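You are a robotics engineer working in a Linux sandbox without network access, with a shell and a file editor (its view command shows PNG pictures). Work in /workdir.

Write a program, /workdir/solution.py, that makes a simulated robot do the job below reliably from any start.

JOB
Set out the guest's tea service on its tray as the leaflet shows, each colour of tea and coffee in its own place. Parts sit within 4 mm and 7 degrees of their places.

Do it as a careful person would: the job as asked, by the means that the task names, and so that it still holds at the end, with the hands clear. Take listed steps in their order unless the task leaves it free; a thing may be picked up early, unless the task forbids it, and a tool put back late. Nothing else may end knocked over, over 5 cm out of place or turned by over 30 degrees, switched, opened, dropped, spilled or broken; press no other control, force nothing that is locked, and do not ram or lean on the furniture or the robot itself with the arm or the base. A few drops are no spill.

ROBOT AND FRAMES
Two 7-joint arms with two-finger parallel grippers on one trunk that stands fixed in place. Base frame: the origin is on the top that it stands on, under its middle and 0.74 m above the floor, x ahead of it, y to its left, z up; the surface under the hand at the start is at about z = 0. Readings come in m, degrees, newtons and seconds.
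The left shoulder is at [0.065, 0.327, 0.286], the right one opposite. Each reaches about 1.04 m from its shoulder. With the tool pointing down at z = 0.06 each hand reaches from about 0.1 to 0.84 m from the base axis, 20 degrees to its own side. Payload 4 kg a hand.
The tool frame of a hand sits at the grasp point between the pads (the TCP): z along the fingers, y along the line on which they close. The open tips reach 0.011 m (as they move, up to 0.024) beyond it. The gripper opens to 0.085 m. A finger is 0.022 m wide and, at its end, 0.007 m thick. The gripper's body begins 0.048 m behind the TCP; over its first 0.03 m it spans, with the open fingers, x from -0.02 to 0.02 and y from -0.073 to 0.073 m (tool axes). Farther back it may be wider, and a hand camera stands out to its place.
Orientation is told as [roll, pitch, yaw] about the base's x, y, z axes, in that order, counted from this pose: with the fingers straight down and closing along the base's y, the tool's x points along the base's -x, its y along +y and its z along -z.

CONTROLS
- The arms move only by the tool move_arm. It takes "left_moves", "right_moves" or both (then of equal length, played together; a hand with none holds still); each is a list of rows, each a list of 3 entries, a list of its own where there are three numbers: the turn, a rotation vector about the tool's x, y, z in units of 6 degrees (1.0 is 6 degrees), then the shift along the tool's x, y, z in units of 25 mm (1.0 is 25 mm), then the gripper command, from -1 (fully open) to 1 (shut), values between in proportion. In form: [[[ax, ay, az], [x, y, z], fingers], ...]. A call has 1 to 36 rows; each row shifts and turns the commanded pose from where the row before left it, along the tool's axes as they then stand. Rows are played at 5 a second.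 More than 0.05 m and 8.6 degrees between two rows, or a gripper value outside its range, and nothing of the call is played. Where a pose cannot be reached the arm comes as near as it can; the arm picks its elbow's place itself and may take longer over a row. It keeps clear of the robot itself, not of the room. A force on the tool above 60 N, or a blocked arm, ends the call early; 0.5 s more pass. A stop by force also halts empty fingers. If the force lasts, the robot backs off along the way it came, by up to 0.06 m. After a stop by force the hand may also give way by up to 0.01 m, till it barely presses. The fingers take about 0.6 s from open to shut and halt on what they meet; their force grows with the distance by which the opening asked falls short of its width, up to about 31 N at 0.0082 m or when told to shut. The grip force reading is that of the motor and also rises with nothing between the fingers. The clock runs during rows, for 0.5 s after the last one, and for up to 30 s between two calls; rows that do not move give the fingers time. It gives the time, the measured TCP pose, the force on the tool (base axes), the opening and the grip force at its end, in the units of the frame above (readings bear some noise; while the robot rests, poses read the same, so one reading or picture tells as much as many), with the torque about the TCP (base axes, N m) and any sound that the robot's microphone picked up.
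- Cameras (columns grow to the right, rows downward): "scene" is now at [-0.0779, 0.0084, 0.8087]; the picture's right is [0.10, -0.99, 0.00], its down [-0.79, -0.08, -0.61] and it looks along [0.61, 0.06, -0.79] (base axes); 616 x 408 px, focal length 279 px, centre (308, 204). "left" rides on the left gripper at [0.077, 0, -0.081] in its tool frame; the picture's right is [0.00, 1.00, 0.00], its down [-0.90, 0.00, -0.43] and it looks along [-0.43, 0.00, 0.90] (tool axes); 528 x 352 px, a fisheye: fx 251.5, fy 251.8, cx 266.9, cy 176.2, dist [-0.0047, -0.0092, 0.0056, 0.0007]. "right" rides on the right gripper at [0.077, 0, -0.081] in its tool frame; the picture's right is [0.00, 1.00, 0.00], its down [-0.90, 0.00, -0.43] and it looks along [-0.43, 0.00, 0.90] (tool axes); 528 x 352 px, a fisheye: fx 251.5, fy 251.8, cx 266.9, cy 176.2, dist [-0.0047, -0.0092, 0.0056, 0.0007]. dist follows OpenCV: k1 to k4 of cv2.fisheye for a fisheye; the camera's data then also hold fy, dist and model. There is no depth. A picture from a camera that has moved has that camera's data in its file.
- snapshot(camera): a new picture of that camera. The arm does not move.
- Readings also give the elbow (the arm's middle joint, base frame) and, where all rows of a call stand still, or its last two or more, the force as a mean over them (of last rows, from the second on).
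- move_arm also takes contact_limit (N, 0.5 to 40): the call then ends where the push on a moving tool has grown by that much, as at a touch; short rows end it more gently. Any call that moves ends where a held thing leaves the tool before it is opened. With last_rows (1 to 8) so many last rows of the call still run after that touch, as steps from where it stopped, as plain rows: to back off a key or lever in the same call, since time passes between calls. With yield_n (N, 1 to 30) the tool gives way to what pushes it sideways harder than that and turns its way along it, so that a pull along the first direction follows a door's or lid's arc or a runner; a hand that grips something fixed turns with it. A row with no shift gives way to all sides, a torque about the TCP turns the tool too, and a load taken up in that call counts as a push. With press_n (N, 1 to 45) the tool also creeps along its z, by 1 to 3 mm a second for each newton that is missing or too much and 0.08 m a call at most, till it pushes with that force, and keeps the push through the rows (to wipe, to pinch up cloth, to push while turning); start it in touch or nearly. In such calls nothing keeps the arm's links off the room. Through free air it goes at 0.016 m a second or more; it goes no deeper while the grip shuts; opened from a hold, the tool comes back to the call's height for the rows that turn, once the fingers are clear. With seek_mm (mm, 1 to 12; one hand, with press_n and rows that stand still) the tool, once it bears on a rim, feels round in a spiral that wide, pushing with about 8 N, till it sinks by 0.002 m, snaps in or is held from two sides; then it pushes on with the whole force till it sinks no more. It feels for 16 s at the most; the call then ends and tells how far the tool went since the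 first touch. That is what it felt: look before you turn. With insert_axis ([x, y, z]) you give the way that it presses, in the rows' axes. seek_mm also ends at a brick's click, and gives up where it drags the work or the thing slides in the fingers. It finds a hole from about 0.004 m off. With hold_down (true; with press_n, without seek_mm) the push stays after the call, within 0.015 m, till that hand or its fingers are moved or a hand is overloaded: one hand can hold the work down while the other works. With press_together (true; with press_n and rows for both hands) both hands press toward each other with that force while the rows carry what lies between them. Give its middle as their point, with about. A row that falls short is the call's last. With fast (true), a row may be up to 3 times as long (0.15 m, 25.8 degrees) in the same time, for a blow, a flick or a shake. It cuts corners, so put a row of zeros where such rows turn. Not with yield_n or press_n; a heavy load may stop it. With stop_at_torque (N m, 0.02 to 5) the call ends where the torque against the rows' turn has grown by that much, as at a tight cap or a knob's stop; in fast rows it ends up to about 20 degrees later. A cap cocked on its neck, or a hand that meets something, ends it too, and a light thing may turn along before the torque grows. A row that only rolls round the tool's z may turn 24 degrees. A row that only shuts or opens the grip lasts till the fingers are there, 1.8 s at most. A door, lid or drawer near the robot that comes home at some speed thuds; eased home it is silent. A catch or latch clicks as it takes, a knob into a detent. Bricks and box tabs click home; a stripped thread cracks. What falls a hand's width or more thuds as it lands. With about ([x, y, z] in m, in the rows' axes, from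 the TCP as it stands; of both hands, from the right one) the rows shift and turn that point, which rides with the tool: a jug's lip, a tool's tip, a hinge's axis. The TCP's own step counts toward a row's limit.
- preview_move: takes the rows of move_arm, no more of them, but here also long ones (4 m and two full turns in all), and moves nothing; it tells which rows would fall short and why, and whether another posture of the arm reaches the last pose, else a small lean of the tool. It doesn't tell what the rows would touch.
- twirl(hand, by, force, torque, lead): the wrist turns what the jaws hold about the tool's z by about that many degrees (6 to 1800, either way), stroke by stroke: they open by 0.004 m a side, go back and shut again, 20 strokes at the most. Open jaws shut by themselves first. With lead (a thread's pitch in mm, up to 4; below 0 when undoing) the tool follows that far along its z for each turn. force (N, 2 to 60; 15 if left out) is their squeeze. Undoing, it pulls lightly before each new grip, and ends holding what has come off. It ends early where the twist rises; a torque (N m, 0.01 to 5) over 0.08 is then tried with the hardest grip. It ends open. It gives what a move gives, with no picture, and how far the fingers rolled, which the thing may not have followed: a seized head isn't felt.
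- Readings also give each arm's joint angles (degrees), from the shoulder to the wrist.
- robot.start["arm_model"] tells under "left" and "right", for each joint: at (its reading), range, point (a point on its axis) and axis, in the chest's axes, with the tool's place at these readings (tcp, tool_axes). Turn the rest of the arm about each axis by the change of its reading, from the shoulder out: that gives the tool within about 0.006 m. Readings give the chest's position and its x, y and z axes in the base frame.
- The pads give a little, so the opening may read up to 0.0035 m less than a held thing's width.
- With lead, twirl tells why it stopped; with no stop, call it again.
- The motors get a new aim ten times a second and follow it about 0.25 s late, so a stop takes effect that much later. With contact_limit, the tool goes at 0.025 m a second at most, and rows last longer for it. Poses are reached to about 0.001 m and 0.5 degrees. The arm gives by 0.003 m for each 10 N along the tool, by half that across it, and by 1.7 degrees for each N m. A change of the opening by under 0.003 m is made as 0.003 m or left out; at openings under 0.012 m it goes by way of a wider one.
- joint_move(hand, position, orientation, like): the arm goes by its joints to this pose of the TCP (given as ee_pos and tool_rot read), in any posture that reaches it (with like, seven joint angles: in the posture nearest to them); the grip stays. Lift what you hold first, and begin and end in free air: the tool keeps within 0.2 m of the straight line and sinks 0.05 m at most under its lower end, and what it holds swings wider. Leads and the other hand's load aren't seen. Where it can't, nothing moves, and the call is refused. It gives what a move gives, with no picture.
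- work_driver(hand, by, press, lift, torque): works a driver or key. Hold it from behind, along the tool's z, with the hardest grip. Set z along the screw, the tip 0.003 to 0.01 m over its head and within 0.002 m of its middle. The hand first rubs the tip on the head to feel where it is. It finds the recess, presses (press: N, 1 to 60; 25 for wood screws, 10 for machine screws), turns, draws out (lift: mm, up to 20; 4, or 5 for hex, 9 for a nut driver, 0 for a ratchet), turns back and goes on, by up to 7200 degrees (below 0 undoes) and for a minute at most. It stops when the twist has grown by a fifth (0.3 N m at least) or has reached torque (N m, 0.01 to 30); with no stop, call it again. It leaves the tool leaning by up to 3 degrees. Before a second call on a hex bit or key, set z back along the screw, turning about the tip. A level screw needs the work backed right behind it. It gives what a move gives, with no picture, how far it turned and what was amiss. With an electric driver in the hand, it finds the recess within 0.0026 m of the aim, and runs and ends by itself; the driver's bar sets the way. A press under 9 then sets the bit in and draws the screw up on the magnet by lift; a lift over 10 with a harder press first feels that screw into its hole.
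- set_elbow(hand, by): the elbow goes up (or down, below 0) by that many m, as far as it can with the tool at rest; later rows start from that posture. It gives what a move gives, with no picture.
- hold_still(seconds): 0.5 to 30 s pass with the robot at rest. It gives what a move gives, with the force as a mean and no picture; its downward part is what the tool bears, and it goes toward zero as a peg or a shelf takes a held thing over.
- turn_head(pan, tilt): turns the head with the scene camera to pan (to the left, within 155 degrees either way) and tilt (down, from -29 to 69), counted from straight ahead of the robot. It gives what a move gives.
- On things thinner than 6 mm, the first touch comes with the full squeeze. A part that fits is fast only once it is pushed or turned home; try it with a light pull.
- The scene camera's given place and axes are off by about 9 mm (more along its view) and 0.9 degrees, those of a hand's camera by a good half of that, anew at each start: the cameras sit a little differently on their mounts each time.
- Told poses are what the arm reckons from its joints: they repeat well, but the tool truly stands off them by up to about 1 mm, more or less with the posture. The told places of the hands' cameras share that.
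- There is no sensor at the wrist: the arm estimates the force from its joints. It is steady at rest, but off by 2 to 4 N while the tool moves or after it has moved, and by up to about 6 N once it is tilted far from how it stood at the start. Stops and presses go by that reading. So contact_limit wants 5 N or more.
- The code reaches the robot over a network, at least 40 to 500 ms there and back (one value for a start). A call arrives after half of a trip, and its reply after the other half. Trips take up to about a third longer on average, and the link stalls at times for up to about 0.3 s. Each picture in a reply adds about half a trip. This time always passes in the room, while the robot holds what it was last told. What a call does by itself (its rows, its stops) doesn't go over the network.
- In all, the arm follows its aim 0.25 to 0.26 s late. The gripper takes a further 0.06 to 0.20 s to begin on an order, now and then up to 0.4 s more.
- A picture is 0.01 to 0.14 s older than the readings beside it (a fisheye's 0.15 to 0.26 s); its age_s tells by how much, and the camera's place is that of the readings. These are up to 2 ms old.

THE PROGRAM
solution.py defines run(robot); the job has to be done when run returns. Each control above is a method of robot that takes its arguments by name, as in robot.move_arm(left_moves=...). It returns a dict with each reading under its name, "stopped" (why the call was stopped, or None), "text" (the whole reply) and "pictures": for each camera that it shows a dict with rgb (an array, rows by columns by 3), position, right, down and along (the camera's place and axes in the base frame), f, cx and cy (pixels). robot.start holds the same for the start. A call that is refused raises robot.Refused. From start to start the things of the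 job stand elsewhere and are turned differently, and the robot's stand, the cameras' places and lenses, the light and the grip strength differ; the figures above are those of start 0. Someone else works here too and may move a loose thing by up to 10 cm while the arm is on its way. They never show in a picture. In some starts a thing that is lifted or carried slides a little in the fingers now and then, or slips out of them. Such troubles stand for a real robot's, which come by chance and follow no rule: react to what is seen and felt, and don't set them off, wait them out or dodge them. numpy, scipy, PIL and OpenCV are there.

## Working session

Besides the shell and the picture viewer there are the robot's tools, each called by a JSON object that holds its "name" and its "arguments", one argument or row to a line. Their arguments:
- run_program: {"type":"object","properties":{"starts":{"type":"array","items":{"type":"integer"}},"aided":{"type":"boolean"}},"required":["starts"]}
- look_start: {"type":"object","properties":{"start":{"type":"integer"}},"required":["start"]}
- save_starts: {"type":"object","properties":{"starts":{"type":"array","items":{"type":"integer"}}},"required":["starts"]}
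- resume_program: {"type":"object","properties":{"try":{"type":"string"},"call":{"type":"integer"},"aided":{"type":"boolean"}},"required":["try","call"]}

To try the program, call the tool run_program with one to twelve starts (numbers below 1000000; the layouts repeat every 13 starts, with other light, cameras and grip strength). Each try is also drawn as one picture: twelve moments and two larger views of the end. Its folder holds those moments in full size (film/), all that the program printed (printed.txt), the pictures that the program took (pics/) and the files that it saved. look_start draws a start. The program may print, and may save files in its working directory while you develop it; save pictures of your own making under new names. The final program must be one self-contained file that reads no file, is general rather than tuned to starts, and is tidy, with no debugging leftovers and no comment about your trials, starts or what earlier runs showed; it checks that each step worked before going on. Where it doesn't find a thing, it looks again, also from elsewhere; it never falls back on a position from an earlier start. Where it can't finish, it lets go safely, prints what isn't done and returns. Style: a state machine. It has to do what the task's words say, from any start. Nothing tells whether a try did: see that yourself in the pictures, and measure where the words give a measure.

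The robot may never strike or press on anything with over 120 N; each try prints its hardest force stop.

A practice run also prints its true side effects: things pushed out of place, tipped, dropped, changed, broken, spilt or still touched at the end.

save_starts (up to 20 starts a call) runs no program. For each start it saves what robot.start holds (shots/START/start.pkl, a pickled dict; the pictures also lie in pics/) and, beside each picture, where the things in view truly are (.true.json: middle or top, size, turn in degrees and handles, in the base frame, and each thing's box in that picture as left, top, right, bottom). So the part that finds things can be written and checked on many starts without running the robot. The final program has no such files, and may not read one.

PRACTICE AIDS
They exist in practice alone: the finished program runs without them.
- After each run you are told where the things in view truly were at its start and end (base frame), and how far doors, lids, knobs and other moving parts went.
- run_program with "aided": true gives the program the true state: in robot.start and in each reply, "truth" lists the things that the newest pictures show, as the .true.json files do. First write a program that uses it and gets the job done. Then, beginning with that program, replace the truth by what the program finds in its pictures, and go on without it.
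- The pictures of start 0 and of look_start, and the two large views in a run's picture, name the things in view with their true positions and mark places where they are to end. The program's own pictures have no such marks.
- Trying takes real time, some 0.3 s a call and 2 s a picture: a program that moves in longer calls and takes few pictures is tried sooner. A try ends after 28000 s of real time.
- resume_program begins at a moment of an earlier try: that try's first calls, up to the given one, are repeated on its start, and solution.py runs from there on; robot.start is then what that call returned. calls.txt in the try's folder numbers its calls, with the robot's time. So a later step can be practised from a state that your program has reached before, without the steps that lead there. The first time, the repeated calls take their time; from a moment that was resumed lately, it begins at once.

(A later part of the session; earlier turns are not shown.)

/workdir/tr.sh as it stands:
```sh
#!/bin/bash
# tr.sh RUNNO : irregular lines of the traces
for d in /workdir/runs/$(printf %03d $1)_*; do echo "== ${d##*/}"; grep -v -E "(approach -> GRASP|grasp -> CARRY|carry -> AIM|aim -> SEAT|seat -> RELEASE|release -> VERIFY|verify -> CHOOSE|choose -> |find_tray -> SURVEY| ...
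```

{"name": "run_program", "arguments": {
  "starts": [52,53,54,55,56,57,58,59,60,61,62,63]
}}

```text
start 52: the program ran to its end; ended at 1089 s after 507 calls; force stops 0; side effects: none; picture: runs/024_start52/film.png
truly, at the start (base frame, m): tea tray middle [0.53, 0.065, 0.017], turned 90.0 degrees; saucer middle [0.449, -0.299, 0.019], turned 93.0 degrees; coffee cup middle [0.694, -0.305, 0.037], turned -148.0 degrees; small water bottle middle [0.419, -0.179, 0.075], turned 93.0 degrees; saucer middle [0.575, -0.292, 0.019], turned 93.0 degrees; coffee cup middle [0.671, -0.188, 0.037], turned 93.0 degrees; small water bottle middle [0.518, -0.172, 0.075], turned 151.0 degrees; welcome card middle [0.584, -0.174, 0.052], turned 93.0 degrees; lower divider middle [0.42, 0.323, 0.025], turned 90.0 degrees; upper divider middle [0.48, 0.323, 0.029], turned 90.0 degrees; breakfast tea carton middle [0.548, 0.363, 0.034], turned 90.0 degrees; mint tea carton middle [0.464, 0.461, 0.034], turned -153.0 degrees; camomile tea carton middle [0.548, 0.291, 0.034], turned 90.0 degrees; berry tea carton middle [0.548, 0.435, 0.034], turned 90.0 degrees; coffee capsule middle [0.699, 0.491, 0.014], turned -117.0 degrees; coffee capsule middle [0.613, 0.363, 0.023], turned 90.0 degrees
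truly, at the end (base frame, m): tea tray middle [0.53, 0.065, 0.017], turned 90.0 degrees; saucer middle [0.597, 0.068, 0.017], turned 123.0 degrees; coffee cup middle [0.596, 0.077, 0.044], turned 89.0 degrees; small water bottle middle [0.455, 0.002, 0.073], turned 108.0 degrees; saucer middle [0.596, -0.042, 0.017], turned 122.0 degrees; coffee cup middle [0.597, -0.034, 0.044], turned 90.0 degrees; small water bottle middle [0.456, -0.064, 0.073], turned 151.0 degrees; welcome card middle [0.45, 0.075, 0.05], turned 90.0 degrees; lower divider middle [0.459, 0.173, 0.024], turned 90.0 degrees; upper divider middle [0.46, 0.174, 0.028], turned 0.0 degrees; breakfast tea carton middle [0.435, 0.148, 0.033], turned 90.0 degrees; mint tea carton middle [0.436, 0.196, 0.033], turned -180.0 degrees; camomile tea carton middle [0.484, 0.148, 0.033], turned 90.0 degrees; berry tea carton middle [0.484, 0.197, 0.033], turned 90.0 degrees; coffee capsule middle [0.631, 0.152, 0.021], turned -146.0 degrees; coffee capsule middle [0.631, 0.205, 0.021], turned 75.0 degrees
carry: the left hand fell short: stopped in row 3 (left hand): the held thing left the tool; the commanded pose is now the measured one
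real s 1377 cpu 132 calls 507 clock 1088.6

start 53: the program did not end by itself; ended at 89 s after 36 calls; force stops 0; side effects: none; picture: runs/024_start53/film.png
truly, at the start (base frame, m): tea tray middle [0.53, 0.365, 0.017], turned 90.0 degrees; saucer middle [0.448, 0.015, 0.019], turned 90.0 degrees; coffee cup middle [0.679, -0.079, 0.026], turned -30.0 degrees; small water bottle middle [0.245, 0.102, 0.066], turned -69.0 degrees; saucer middle [0.574, 0.015, 0.019], turned 90.0 degrees; coffee cup middle [0.723, 0.21, 0.028], turned 77.0 degrees; small water bottle middle [0.51, 0.137, 0.075], turned 90.0 degrees; welcome card middle [0.59, 0.132, 0.052], turned 90.0 degrees; lower divider middle [0.42, 0.623, 0.025], turned 90.0 degrees; upper divider middle [0.48, 0.623, 0.029], turned 90.0 degrees; breakfast tea carton middle [0.548, 0.663, 0.034], turned 90.0 degrees; mint tea carton middle [0.485, 0.711, 0.034], turned 117.0 degrees; camomile tea carton middle [0.551, 0.598, 0.034], turned 120.0 degrees; berry tea carton middle [0.467, 0.769, 0.034], turned -88.0 degrees; coffee capsule middle [0.712, 0.53, 0.014], turned -158.0 degrees; coffee capsule middle [0.613, 0.663, 0.023], turned 90.0 degrees
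truly, at the end (base frame, m): tea tray middle [0.53, 0.365, 0.017], turned 90.0 degrees; saucer middle [0.448, 0.015, 0.019], turned 90.0 degrees; coffee cup middle [0.679, -0.079, 0.026], turned -30.0 degrees; small water bottle middle [0.245, 0.102, 0.066], turned -69.0 degrees; saucer middle [0.574, 0.015, 0.019], turned 90.0 degrees; coffee cup middle [0.723, 0.21, 0.028], turned 77.0 degrees; small water bottle middle [0.51, 0.137, 0.075], turned 90.0 degrees; welcome card middle [0.59, 0.132, 0.052], turned 90.0 degrees; lower divider middle [0.42, 0.623, 0.025], turned 90.0 degrees; upper divider middle [0.48, 0.623, 0.029], turned 90.0 degrees; breakfast tea carton middle [0.548, 0.663, 0.034], turned 90.0 degrees; mint tea carton middle [0.485, 0.711, 0.034], turned 117.0 degrees; camomile tea carton middle [0.551, 0.598, 0.034], turned 120.0 degrees; berry tea carton middle [0.467, 0.769, 0.034], turned -88.0 degrees; coffee capsule middle [0.712, 0.53, 0.014], turned -158.0 degrees; coffee capsule middle [0.613, 0.663, 0.023], turned 90.0 degrees

start 54: the program ran to its end; ended at 992 s after 522 calls; force stops 0; side effects: none; picture: runs/024_start54/film.png
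truly, at the start (base frame, m): tea tray middle [0.53, 0.315, 0.017], turned 90.0 degrees; saucer middle [0.448, -0.035, 0.019], turned 90.0 degrees; coffee cup middle [0.676, -0.047, 0.037], turned 90.0 degrees; small water bottle middle [0.252, 0.015, 0.066], turned -56.0 degrees; saucer middle [0.574, -0.035, 0.019], turned 90.0 degrees; coffee cup middle [0.706, 0.16, 0.028], turned -83.0 degrees; small water bottle middle [0.496, 0.086, 0.075], turned -4.0 degrees; welcome card middle [0.59, 0.082, 0.052], turned 90.0 degrees; lower divider middle [0.42, 0.573, 0.025], turned 90.0 degrees; upper divider middle [0.48, 0.573, 0.029], turned 90.0 degrees; breakfast tea carton middle [0.519, 0.592, 0.034], turned 18.0 degrees; mint tea carton middle [0.477, 0.668, 0.034], turned -174.0 degrees; camomile tea carton middle [0.547, 0.523, 0.034], turned 100.0 degrees; berry tea carton middle [0.548, 0.685, 0.034], turned 90.0 degrees; coffee capsule middle [0.712, 0.736, 0.019], turned -109.0 degrees; coffee capsule middle [0.613, 0.613, 0.023], turned 90.0 degrees
truly, at the end (base frame, m): tea tray middle [0.53, 0.315, 0.017], turned 90.0 degrees; saucer middle [0.596, 0.207, 0.017], turned 120.0 degrees; coffee cup middle [0.597, 0.216, 0.044], turned 90.0 degrees; small water bottle middle [0.456, 0.253, 0.073], turned -9.0 degrees; saucer middle [0.597, 0.317, 0.017], turned 120.0 degrees; coffee cup middle [0.596, 0.326, 0.044], turned 90.0 degrees; small water bottle middle [0.456, 0.187, 0.073], turned 11.0 degrees; welcome card middle [0.449, 0.326, 0.05], turned 90.0 degrees; lower divider middle [0.459, 0.423, 0.024], turned 90.0 degrees; upper divider middle [0.458, 0.423, 0.028], turned 0.0 degrees; breakfast tea carton middle [0.436, 0.4, 0.033],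 turned 0.0 degrees; mint tea carton middle [0.436, 0.448, 0.033], turned -180.0 degrees; camomile tea carton middle [0.484, 0.399, 0.033], turned 90.0 degrees; berry tea carton middle [0.484, 0.447, 0.033], turned 90.0 degrees; coffee capsule middle [0.631, 0.454, 0.021], turned -122.0 degrees; coffee capsule middle [0.631, 0.401, 0.021], turned 75.0 degrees
real s 1225 cpu 115 calls 522 clock 992.3

start 55: the simulator could not run this start; take another

start 56: the program ran to its end; ended at 1525 s after 666 calls; force stops 0; side effects: none; picture: runs/024_start56/film.png
truly, at the start (base frame, m): tea tray middle [0.53, 0.315, 0.017], turned 90.0 degrees; saucer middle [0.448, -0.035, 0.019], turned 90.0 degrees; coffee cup middle [0.711, -0.049, 0.037], turned -40.0 degrees; small water bottle middle [0.245, 0.027, 0.066], turned 96.0 degrees; saucer middle [0.574, -0.035, 0.019], turned 90.0 degrees; coffee cup middle [0.676, 0.063, 0.037], turned 90.0 degrees; small water bottle middle [0.51, 0.087, 0.075], turned 90.0 degrees; welcome card middle [0.59, 0.082, 0.052], turned 90.0 degrees; lower divider middle [0.42, 0.573, 0.025], turned 90.0 degrees; upper divider middle [0.48, 0.573, 0.029], turned 90.0 degrees; breakfast tea carton middle [0.548, 0.613, 0.034], turned 90.0 degrees; mint tea carton middle [0.477, 0.667, 0.034], turned -66.0 degrees; camomile tea carton middle [0.548, 0.541, 0.034], turned 90.0 degrees; berry tea carton middle [0.548, 0.685, 0.034], turned 90.0 degrees; coffee capsule middle [0.632, 0.736, 0.019], turned -176.0 degrees; coffee capsule middle [0.613, 0.613, 0.023], turned 90.0 degrees
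truly, at the end (base frame, m): tea tray middle [0.53, 0.275, 0.017], turned 95.0 degrees; saucer middle [0.456, -0.064, 0.019], turned 95.0 degrees; coffee cup middle [0.72, -0.055, 0.037], turned -34.0 degrees; small water bottle middle [0.245, 0.027, 0.066], turned 96.0 degrees; saucer middle [0.582, -0.053, 0.019], turned 95.0 degrees; coffee cup middle [0.675, 0.053, 0.037], turned 95.0 degrees; small water bottle middle [0.507, 0.063, 0.075], turned 95.0 degrees; welcome card middle [0.583, 0.064, 0.051], turned 95.0 degrees; lower divider middle [0.442, 0.391, 0.026], turned 129.0 degrees; upper divider middle [0.451, 0.37, 0.05], turned 6.0 degrees; breakfast tea carton middle [0.435, 0.349, 0.039], turned 93.0 degrees; mint tea carton middle [0.424, 0.388, 0.053], turned -85.0 degrees; camomile tea carton middle [0.548, 0.541, 0.034], turned 90.0 degrees; berry tea carton middle [0.548, 0.685, 0.034], turned 90.0 degrees; coffee capsule middle [0.632, 0.736, 0.019], turned -176.0 degrees; coffee capsule middle [0.613, 0.613, 0.023], turned 90.0 degrees
survey: joint_move was refused: it found no way there; nothing moved
seat: the mint tea does not go in
seat: the mint tea does not go in
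seat: the mint tea does not go in
Not done: the mint tea is not in its place.
Not done: the camomile tea is not in its place.
Not done: the berry tea is not in its place.
Not done: the milk pot is not in its place.
Not done: the milk pot is not in its place.
Not done: the teal capsule is not in its place.
Not done: the teal capsule is not in its place.
Not done: the gold capsule is not in its place.
Not done: the gold capsule is not in its place.
Not done: the water bottle is not in its place.
Not done: the water bottle is not in its place.
Not done: the welcome card is not in its place.
Not done: the saucer is not in its place.
Not done: the saucer is not in its place.
Not done: the cup is not in its place.
Not done: the cup is not in its place.
real s 1900 cpu 242 calls 665 clock 1524.7

start 57: the program ran to its end; ended at 990 s after 477 calls; force stops 0; side effects: none; picture: runs/024_start57/film.png
truly, at the start (base frame, m): tea tray middle [0.53, 0.315, 0.017], turned 90.0 degrees; saucer middle [0.448, -0.035, 0.019], turned 90.0 degrees; coffee cup middle [0.733, -0.041, 0.028], turned -81.0 degrees; small water bottle middle [0.425, 0.087, 0.075], turned 90.0 degrees; saucer middle [0.574, -0.035, 0.019], turned 90.0 degrees; coffee cup middle [0.676, 0.063, 0.037], turned 90.0 degrees; small water bottle middle [0.515, 0.098, 0.075], turned 137.0 degrees; welcome card middle [0.59, 0.082, 0.052], turned 90.0 degrees; lower divider middle [0.42, 0.573, 0.025], turned 90.0 degrees; upper divider middle [0.48, 0.573, 0.029], turned 90.0 degrees; breakfast tea carton middle [0.548, 0.613, 0.034], turned 90.0 degrees; mint tea carton middle [0.458, 0.708, 0.034], turned -141.0 degrees; camomile tea carton middle [0.548, 0.541, 0.034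], turned 90.0 degrees; berry tea carton middle [0.524, 0.702, 0.034], turned 59.0 degrees; coffee capsule middle [0.711, 0.405, 0.014], turned 115.0 degrees; coffee capsule middle [0.613, 0.613, 0.023], turned 90.0 degrees
truly, at the end (base frame, m): tea tray middle [0.53, 0.315, 0.017], turned 90.0 degrees; saucer middle [0.597, 0.207, 0.017], turned 120.0 degrees; coffee cup middle [0.596, 0.325, 0.044], turned 91.0 degrees; small water bottle middle [0.454, 0.187, 0.073], turned 105.0 degrees; saucer middle [0.597, 0.317, 0.017], turned 119.0 degrees; coffee cup middle [0.597, 0.215, 0.044], turned 90.0 degrees; small water bottle middle [0.455, 0.254, 0.073], turned 151.0 degrees; welcome card middle [0.45, 0.325, 0.05], turned 90.0 degrees; upper divider middle [0.458, 0.423, 0.028], turned 0.0 degrees; breakfast tea carton middle [0.434, 0.4, 0.033], turned 89.0 degrees; mint tea carton middle [0.434, 0.447, 0.033], turned 180.0 degrees; camomile tea carton middle [0.484, 0.398, 0.033], turned 90.0 degrees; berry tea carton middle [0.483, 0.445, 0.033], turned 0.0 degrees; coffee capsule middle [0.631, 0.401, 0.021], turned 115.0 degrees; coffee capsule middle [0.631, 0.454, 0.021], turned 75.0 degrees; coffee capsule middle [0.583, 0.454, 0.021], turned -146.0 degrees
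real s 1271 cpu 131 calls 477 clock 990.0

start 58: the program ran to its end; ended at 1066 s after 520 calls; force stops 0; side effects: none; picture: runs/024_start58/film.png
truly, at the start (base frame, m): tea tray middle [0.53, 0.465, 0.017], turned 90.0 degrees; saucer middle [0.448, 0.115, 0.019], turned 90.0 degrees; coffee cup middle [0.728, 0.103, 0.028], turned 133.0 degrees; small water bottle middle [0.425, 0.237, 0.075], turned 90.0 degrees; saucer middle [0.574, 0.115, 0.019], turned 90.0 degrees; coffee cup middle [0.719, 0.355, 0.028], turned -72.0 degrees; small water bottle middle [0.541, 0.238, 0.075], turned -151.0 degrees; welcome card middle [0.59, 0.232, 0.052], turned 90.0 degrees; lower divider middle [0.42, 0.723, 0.025], turned 90.0 degrees; upper divider middle [0.48, 0.723, 0.029], turned 90.0 degrees; breakfast tea carton middle [0.539, 0.756, 0.034], turned -82.0 degrees; mint tea carton middle [0.456, 0.846, 0.034], turned -44.0 degrees; camomile tea carton middle [0.518, 0.688, 0.034], turned 99.0 degrees; berry tea carton middle [0.53, 0.855, 0.034], turned 7.0 degrees; coffee capsule middle [0.715, 0.547, 0.014], turned 56.0 degrees; coffee capsule middle [0.613, 0.763, 0.023], turned 90.0 degrees
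truly, at the end (base frame, m): tea tray middle [0.53, 0.465, 0.017], turned 90.0 degrees; saucer middle [0.596, 0.357, 0.017], turned 120.0 degrees; coffee cup middle [0.597, 0.477, 0.044], turned 89.0 degrees; small water bottle middle [0.455, 0.338, 0.073], turned 105.0 degrees; saucer middle [0.597, 0.468, 0.017], turned 120.0 degrees; coffee cup middle [0.596, 0.366, 0.044], turned 90.0 degrees; small water bottle middle [0.455, 0.403, 0.073], turned -135.0 degrees; welcome card middle [0.45, 0.475, 0.05], turned 90.0 degrees; lower divider middle [0.459, 0.573, 0.024], turned 90.0 degrees; upper divider middle [0.458, 0.573, 0.028], turned 0.0 degrees; breakfast tea carton middle [0.434, 0.549, 0.033], turned -90.0 degrees; mint tea carton middle [0.435, 0.598, 0.033], turned 0.0 degrees; camomile tea carton middle [0.484, 0.549, 0.033], turned 90.0 degrees; berry tea carton middle [0.484, 0.597, 0.033], turned 0.0 degrees; coffee capsule middle [0.631, 0.604, 0.021], turned 56.0 degrees; coffee capsule middle [0.63, 0.551, 0.021], turned 75.0 degrees
real s 1381 cpu 136 calls 520 clock 1066.4

start 59: the program ran to its end; ended at 958 s after 478 calls; force stops 0; side effects: none; picture: runs/024_start59/film.png
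truly, at the start (base frame, m): tea tray middle [0.53, 0.465, 0.017], turned 90.0 degrees; saucer middle [0.448, 0.115, 0.019], turned 90.0 degrees; coffee cup middle [0.701, 0.058, 0.037], turned -69.0 degrees; small water bottle middle [0.234, 0.122, 0.066], turned -14.0 degrees; saucer middle [0.574, 0.115, 0.019], turned 90.0 degrees; coffee cup middle [0.665, 0.235, 0.037], turned -79.0 degrees; small water bottle middle [0.523, 0.243, 0.075], turned 0.0 degrees; welcome card middle [0.59, 0.232, 0.052], turned 90.0 degrees; lower divider middle [0.42, 0.732, 0.025], turned 90.0 degrees; upper divider middle [0.48, 0.731, 0.029], turned 90.0 degrees; breakfast tea carton middle [0.542, 0.785, 0.034], turned -176.0 degrees; mint tea carton middle [0.446, 0.867, 0.034], turned -125.0 degrees; camomile tea carton middle [0.548, 0.699, 0.034], turned 90.0 degrees; berry tea carton middle [0.518, 0.847, 0.034], turned -48.0 degrees; coffee capsule middle [0.715, 0.377, 0.014], turned 11.0 degrees; coffee capsule middle [0.613, 0.771, 0.023], turned 90.0 degrees
truly, at the end (base frame, m): tea tray middle [0.53, 0.465, 0.017], turned 90.0 degrees; saucer middle [0.596, 0.357, 0.017], turned 119.0 degrees; coffee cup middle [0.596, 0.476, 0.044], turned 89.0 degrees; small water bottle middle [0.456, 0.402, 0.073], turned 46.0 degrees; saucer middle [0.597, 0.467, 0.017], turned 120.0 degrees; coffee cup middle [0.596, 0.365, 0.044], turned 90.0 degrees; small water bottle middle [0.455, 0.336, 0.073], turned 16.0 degrees; welcome card middle [0.45, 0.476, 0.05], turned 90.0 degrees; lower divider middle [0.459, 0.573, 0.024], turned 90.0 degrees; upper divider middle [0.459, 0.573, 0.028], turned 0.0 degrees; breakfast tea carton middle [0.435, 0.549, 0.033],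 turned -180.0 degrees; mint tea carton middle [0.435, 0.597, 0.033], turned -180.0 degrees; camomile tea carton middle [0.484, 0.549, 0.033], turned 89.0 degrees; berry tea carton middle [0.484, 0.598, 0.033], turned -91.0 degrees; coffee capsule middle [0.631, 0.551, 0.021], turned 26.0 degrees; coffee capsule middle [0.63, 0.605, 0.021], turned 75.0 degrees
real s 1238 cpu 132 calls 478 clock 958.1

start 60: the program ran to its end; ended at 1133 s after 548 calls; force stops 0; side effects: none; picture: runs/024_start60/film.png
truly, at the start (base frame, m): tea tray middle [0.523, 0.452, 0.017], turned 90.0 degrees; saucer middle [0.453, 0.087, 0.019], turned 89.0 degrees; coffee cup middle [0.694, 0.069, 0.037], turned -113.0 degrees; small water bottle middle [0.409, 0.187, 0.075], turned 88.0 degrees; saucer middle [0.579, 0.086, 0.019], turned 89.0 degrees; coffee cup middle [0.705, 0.177, 0.037], turned 77.0 degrees; small water bottle middle [0.516, 0.208, 0.075], turned 89.0 degrees; welcome card middle [0.596, 0.202, 0.052], turned 89.0 degrees; lower divider middle [0.423, 0.708, 0.025], turned 90.0 degrees; upper divider middle [0.483, 0.708, 0.029], turned 90.0 degrees; breakfast tea carton middle [0.551, 0.748, 0.034], turned 90.0 degrees; mint tea carton middle [0.468, 0.82, 0.034], turned 90.0 degrees; camomile tea carton middle [0.527, 0.686, 0.034], turned 174.0 degrees; berry tea carton middle [0.558, 0.854, 0.034], turned -140.0 degrees; coffee capsule middle [0.726, 0.709, 0.019], turned -142.0 degrees; coffee capsule middle [0.616, 0.748, 0.023], turned 90.0 degrees
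truly, at the end (base frame, m): tea tray middle [0.524, 0.452, 0.017], turned 90.0 degrees; saucer middle [0.59, 0.344, 0.017], turned 114.0 degrees; coffee cup middle [0.589, 0.464, 0.044], turned 90.0 degrees; small water bottle middle [0.45, 0.389, 0.073], turned 118.0 degrees; saucer middle [0.59, 0.455, 0.017], turned 135.0 degrees; coffee cup middle [0.591, 0.353, 0.044], turned 90.0 degrees; small water bottle middle [0.45, 0.324, 0.073], turned 105.0 degrees; welcome card middle [0.445, 0.462, 0.05], turned 90.0 degrees; lower divider middle [0.452, 0.559, 0.024], turned 90.0 degrees; upper divider middle [0.452, 0.559, 0.028], turned 0.0 degrees; breakfast tea carton middle [0.429, 0.536, 0.033], turned 90.0 degrees; mint tea carton middle [0.427, 0.584, 0.033], turned 90.0 degrees; camomile tea carton middle [0.477, 0.535, 0.033], turned -180.0 degrees; berry tea carton middle [0.477, 0.584, 0.033], turned -179.0 degrees; coffee capsule middle [0.622, 0.593, 0.021], turned -145.0 degrees; coffee capsule middle [0.624, 0.539, 0.021], turned 75.0 degrees
carry: the left hand fell short: stopped in row 5 (left hand): the held thing left the tool; the commanded pose is now the measured one
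real s 1387 cpu 138 calls 548 clock 1132.8

start 61: the program ran to its end; ended at 1123 s after 517 calls; force stops 0; side effects: none; picture: runs/024_start61/film.png
truly, at the start (base frame, m): tea tray middle [0.53, 0.465, 0.017], turned 90.0 degrees; saucer middle [0.448, 0.115, 0.019], turned 90.0 degrees; coffee cup middle [0.721, 0.333, 0.028], turned 84.0 degrees; small water bottle middle [0.425, 0.237, 0.075], turned 90.0 degrees; saucer middle [0.574, 0.115, 0.019], turned 90.0 degrees; coffee cup middle [0.69, 0.083, 0.037], turned 77.0 degrees; small water bottle middle [0.492, 0.254, 0.075], turned 96.0 degrees; welcome card middle [0.59, 0.232, 0.052], turned 90.0 degrees; lower divider middle [0.42, 0.73, 0.025], turned 90.0 degrees; upper divider middle [0.48, 0.73, 0.029], turned 90.0 degrees; breakfast tea carton middle [0.548, 0.769, 0.034], turned 90.0 degrees; mint tea carton middle [0.466, 0.842, 0.034], turned 90.0 degrees; camomile tea carton middle [0.548, 0.697, 0.034], turned 90.0 degrees; berry tea carton middle [0.549, 0.841, 0.034], turned 90.0 degrees; coffee capsule middle [0.721, 0.788, 0.02], turned -140.0 degrees; coffee capsule middle [0.613, 0.769, 0.023], turned 90.0 degrees
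truly, at the end (base frame, m): tea tray middle [0.53, 0.465, 0.017], turned 90.0 degrees; saucer middle [0.597, 0.357, 0.017], turned 120.0 degrees; coffee cup middle [0.596, 0.367, 0.044], turned 90.0 degrees; small water bottle middle [0.456, 0.337, 0.073], turned 105.0 degrees; saucer middle [0.596, 0.467, 0.017], turned 120.0 degrees; coffee cup middle [0.597, 0.476, 0.044], turned 91.0 degrees; small water bottle middle [0.456, 0.403, 0.073], turned 111.0 degrees; welcome card middle [0.45, 0.475, 0.05], turned 90.0 degrees; lower divider middle [0.46, 0.573, 0.024], turned 90.0 degrees; upper divider middle [0.459, 0.573, 0.028], turned 0.0 degrees; breakfast tea carton middle [0.435, 0.55, 0.033], turned 90.0 degrees; mint tea carton middle [0.435, 0.598, 0.033], turned 90.0 degrees; camomile tea carton middle [0.484, 0.55, 0.033], turned 0.0 degrees; berry tea carton middle [0.483, 0.598, 0.033], turned 90.0 degrees; coffee capsule middle [0.629, 0.603, 0.021], turned -127.0 degrees; coffee capsule middle [0.63, 0.551, 0.021], turned 75.0 degrees
real s 1331 cpu 117 calls 517 clock 1122.8

start 62: the program ran to its end; ended at 1056 s after 534 calls; force stops 0; side effects: none; picture: runs/024_start62/film.png
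truly, at the start (base frame, m): tea tray middle [0.53, 0.465, 0.017], turned 90.0 degrees; saucer middle [0.448, 0.115, 0.019], turned 90.0 degrees; coffee cup middle [0.725, 0.016, 0.022], turned -148.0 degrees; small water bottle middle [0.307, 0.194, 0.066], turned 48.0 degrees; saucer middle [0.574, 0.115, 0.019], turned 90.0 degrees; coffee cup middle [0.699, 0.225, 0.037], turned -143.0 degrees; small water bottle middle [0.51, 0.237, 0.075], turned 90.0 degrees; welcome card middle [0.59, 0.232, 0.052], turned 90.0 degrees; lower divider middle [0.42, 0.723, 0.025], turned 90.0 degrees; upper divider middle [0.48, 0.723, 0.029], turned 90.0 degrees; breakfast tea carton middle [0.533, 0.749, 0.034], turned 95.0 degrees; mint tea carton middle [0.467, 0.866, 0.034], turned -53.0 degrees; camomile tea carton middle [0.548, 0.691, 0.034], turned 90.0 degrees; berry tea carton middle [0.548, 0.835, 0.034], turned 90.0 degrees; coffee capsule middle [0.677, 0.702, 0.023], turned 160.0 degrees; coffee capsule middle [0.613, 0.763, 0.023], turned 90.0 degrees
truly, at the end (base frame, m): tea tray middle [0.53, 0.465, 0.017], turned 90.0 degrees; saucer middle [0.597, 0.356, 0.017], turned 119.0 degrees; coffee cup middle [0.597, 0.476, 0.044], turned 90.0 degrees; small water bottle middle [0.455, 0.337, 0.073], turned 78.0 degrees; saucer middle [0.597, 0.467, 0.017], turned 121.0 degrees; coffee cup middle [0.596, 0.366, 0.044], turned 90.0 degrees; small water bottle middle [0.456, 0.402, 0.073], turned 104.0 degrees; welcome card middle [0.451, 0.475, 0.05], turned 90.0 degrees; lower divider middle [0.459, 0.573, 0.024], turned 90.0 degrees; upper divider middle [0.458, 0.573, 0.028], turned 0.0 degrees; breakfast tea carton middle [0.435, 0.55, 0.033], turned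 90.0 degrees; mint tea carton middle [0.435, 0.598, 0.033], turned -90.0 degrees; camomile tea carton middle [0.484, 0.549, 0.033], turned 90.0 degrees; berry tea carton middle [0.484, 0.598, 0.033], turned 90.0 degrees; coffee capsule middle [0.631, 0.604, 0.021], turned 160.0 degrees; coffee capsule middle [0.631, 0.551, 0.021], turned 75.0 degrees
real s 1354 cpu 139 calls 534 clock 1056.0

start 63: the program ran to its end; ended at 993 s after 500 calls; force stops 0; side effects: none; picture: runs/024_start63/film.png
truly, at the start (base frame, m): tea tray middle [0.53, -0.035, 0.017], turned 90.0 degrees; saucer middle [0.45, -0.403, 0.019], turned 93.0 degrees; coffee cup middle [0.726, -0.374, 0.028], turned -165.0 degrees; small water bottle middle [0.42, -0.282, 0.075], turned 93.0 degrees; saucer middle [0.576, -0.396, 0.019], turned 93.0 degrees; coffee cup middle [0.722, -0.09, 0.028], turned 89.0 degrees; small water bottle middle [0.643, -0.298, 0.075], turned 177.0 degrees; welcome card middle [0.585, -0.278, 0.052], turned 93.0 degrees; lower divider middle [0.42, 0.223, 0.025], turned 90.0 degrees; upper divider middle [0.48, 0.223, 0.029], turned 90.0 degrees; breakfast tea carton middle [0.564, 0.245, 0.034], turned -88.0 degrees; mint tea carton middle [0.465, 0.335, 0.034], turned 90.0 degrees; camomile tea carton middle [0.548, 0.191, 0.034], turned 90.0 degrees; berry tea carton middle [0.548, 0.335, 0.034], turned 90.0 degrees; coffee capsule middle [0.734, 0.302, 0.014], turned -19.0 degrees; coffee capsule middle [0.616, 0.241, 0.023], turned 177.0 degrees
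truly, at the end (base frame, m): tea tray middle [0.53, -0.035, 0.017], turned 90.0 degrees; saucer middle [0.596, -0.142, 0.017], turned 125.0 degrees; coffee cup middle [0.598, -0.024, 0.044], turned 89.0 degrees; small water bottle middle [0.455, -0.163, 0.073], turned 109.0 degrees; saucer middle [0.596, -0.033, 0.017], turned 124.0 degrees; coffee cup middle [0.596, -0.133, 0.044], turned 90.0 degrees; small water bottle middle [0.456, -0.097, 0.073], turned -153.0 degrees; welcome card middle [0.45, -0.025, 0.05], turned 90.0 degrees; lower divider middle [0.459, 0.073, 0.024], turned 90.0 degrees; upper divider middle [0.46, 0.073, 0.028], turned 0.0 degrees; breakfast tea carton middle [0.435, 0.048, 0.033], turned -90.0 degrees; mint tea carton middle [0.435, 0.096, 0.033], turned 90.0 degrees; camomile tea carton middle [0.484, 0.049, 0.033], turned 90.0 degrees; berry tea carton middle [0.484, 0.097, 0.033], turned 90.0 degrees; coffee capsule middle [0.631, 0.103, 0.021], turned -34.0 degrees; coffee capsule middle [0.631, 0.051, 0.021], turned 162.0 degrees
real s 1295 cpu 134 calls 500 clock 992.7
```

```bash
cd /workdir; ls runs/024_start53; cat runs/024_start53/printed.txt; tail -8 runs/024_start53/calls.txt | cut -c1-250; cat runs/024_start53/trace.txt; ./tr.sh 24 | head -120
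```

```text
calls.txt
film
film.png
log.pkl
pics
printed.txt
solution.py
state
trace.txt
29 81.2 s joint_move
30 81.2 s snapshot
31 83.7 s joint_move
32 83.7 s snapshot
33 85.6 s joint_move
34 85.7 s snapshot
35 88.8 s joint_move
36 88.8 s snapshot
0-6 t20 cpu5 find_tray -> SURVEY 
== 024_start52
6-36 t100 cpu57 survey -> CHOOSE []
131-133 t327 cpu0 grasp -> CHOOSE 
133-140 t350 cpu1 search -> CHOOSE []
261-262 t584 cpu0 carry -> TROUBLE the left hand fell short: stopped in row 3 (left hand): the held thing left the tool; the commanded pose is now the
264-271 t609 cpu1 search -> CHOOSE []
== 024_start53
== 024_start54
6-36 t95 cpu34 survey -> CHOOSE []
49-53 t152 cpu0 seat -> AIM 
54-58 t158 cpu0 seat -> AIM 
81-85 t202 cpu0 seat -> AIM 
293-299 t580 cpu1 approach -> CHOOSE 
299-304 t588 cpu1 study -> CHOOSE 
304-309 t598 cpu1 approach -> CHOOSE 
309-309 t598 cpu1 detour -> APPROACH 
== 024_start56
6-7 t32 cpu0 survey -> TROUBLE joint_move was refused: it found no way there; nothing moved ['lower divider', 'upper divider', 'breakfast tea', 'mint 
7-7 t32 cpu0 recover -> FIND_TRAY 
14-44 t125 cpu60 survey -> CHOOSE []
57-61 t186 cpu0 seat -> AIM 
85-86 t226 cpu0 aim -> FOLLOW_TRAY 
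86-89 t230 cpu2 follow_tray -> CARRY 
92-95 t243 cpu0 seat -> AIM 
96-99 t247 cpu0 seat -> AIM 
100-103 t252 cpu0 seat -> AIM 
104-107 t257 cpu0 seat -> AIM 
108-111 t262 cpu0 seat -> AIM 
112-116 t268 cpu0 seat -> AIM 
117-121 t276 cpu0 seat -> AIM 
122-126 t282 cpu0 seat -> AIM 
127-131 t288 cpu0 seat -> AIM 
132-136 t296 cpu0 seat -> AIM 
137-141 t303 cpu0 seat -> AIM 
142-146 t310 cpu0 seat -> AIM 
178-179 t375 cpu0 verify -> STUDY 
179-190 t408 cpu2 study -> CHOOSE 
202-203 t431 cpu1 aim -> CARRY 
214-215 t454 cpu0 verify -> STUDY 
215-226 t486 cpu1 study -> CHOOSE 
226-231 t495 cpu1 approach -> CHOOSE 
231-231 t495 cpu0 detour -> APPROACH 
231-237 t504 cpu1 approach -> CHOOSE 
251-255 t532 cpu0 seat -> AIM 
255-256 t532 cpu1 aim -> CARRY 
267-268 t556 cpu0 verify -> STUDY 
268-279 t588 cpu2 study -> CHOOSE 
292-296 t624 cpu0 seat -> AIM 
297-301 t634 cpu0 seat -> AIM 
302-306 t643 cpu0 seat -> AIM 
307-311 t652 cpu0 seat -> AIM 
312-316 t662 cpu0 seat -> AIM 
317-321 t672 cpu0 seat -> AIM 
322-326 t681 cpu0 seat -> AIM 
327-331 t690 cpu0 seat -> AIM 
332-336 t699 cpu0 seat -> AIM 
337-341 t708 cpu0 seat -> AIM 
342-346 t718 cpu0 seat -> AIM 
347-351 t727 cpu0 seat -> AIM 
352-356 t736 cpu0 seat -> TROUBLE the mint tea does not go in 
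356-356 t736 cpu0 recover -> CARRY 
381-385 t792 cpu0 seat -> AIM 
386-390 t802 cpu0 seat -> AIM 
391-395 t811 cpu0 seat -> AIM 
396-400 t820 cpu0 seat -> AIM 
401-405 t830 cpu0 seat -> AIM 
406-410 t839 cpu0 seat -> AIM 
411-415 t848 cpu0 seat -> AIM 
416-420 t858 cpu0 seat -> AIM 
421-425 t867 cpu0 seat -> AIM 
426-430 t876 cpu0 seat -> AIM 
431-435 t886 cpu0 seat -> AIM 
436-440 t895 cpu0 seat -> AIM 
441-445 t904 cpu0 seat -> TROUBLE the mint tea does not go in 
445-445 t904 cpu0 recover -> CARRY 
470-474 t960 cpu0 seat -> AIM 
475-479 t969 cpu0 seat -> AIM 
480-484 t978 cpu0 seat -> AIM 
485-489 t988 cpu0 seat -> AIM 
490-494 t997 cpu0 seat -> AIM 
495-499 t1006 cpu0 seat -> AIM 
500-504 t1015 cpu0 seat -> AIM 
505-509 t1024 cpu0 seat -> AIM 
510-514 t1034 cpu0 seat -> AIM 
515-519 t1043 cpu0 seat -> AIM 
520-524 t1052 cpu0 seat -> AIM 
525-529 t1061 cpu0 seat -> AIM 
530-534 t1070 cpu0 seat -> TROUBLE the mint tea does not go in 
537-544 t1104 cpu3 search -> CHOOSE ['mint tea']
544-574 t1176 cpu29 survey -> CHOOSE ['mint tea']
574-604 t1290 cpu31 survey -> CHOOSE ['mint tea']
604-634 t1390 cpu33 survey -> CHOOSE ['mint tea']
634-664 t1492 cpu30 survey -> CHOOSE ['mint tea']
664-664 t1492 cpu0 survey -> FINISH ['mint tea']
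== 024_start57
6-36 t100 cpu58 survey -> CHOOSE []
71-75 t202 cpu0 seat -> AIM 
120-124 t296 cpu0 seat -> AIM 
== 024_start58
6-33 t86 cpu60 survey -> CHOOSE []
68-72 t186 cpu0 seat -> AIM 
111-114 t264 cpu0 grasp -> CHOOSE 
114-121 t289 cpu1 search -> CHOOSE []
254-257 t553 cpu0 study -> CHOOSE 
257-257 t553 cpu1 detour -> APPROACH 
257-262 t563 cpu1 approach -> CHOOSE 
262-262 t563 cpu1 detour -> APPROACH 
== 024_start59
6-32 t83 cpu54 survey -> CHOOSE []
67-71 t180 cpu0 seat -> AIM 
116-120 t274 cpu0 seat -> AIM 
296-297 t604 cpu1 aim -> FOLLOW_TRAY 
297-299 t607 cpu3 follow_tray -> CARRY 
== 024_start60
6-32 t85 cpu56 survey -> CHOOSE []
45-49 t144 cpu0 seat -> AIM 
124-130 t302 cpu0 approach -> CHOOSE 
130-137 t323 cpu1 search -> CHOOSE []
284-288 t621 cpu0 seat -> AIM 
297-306 t648 cpu1 study -> CHOOSE 
```

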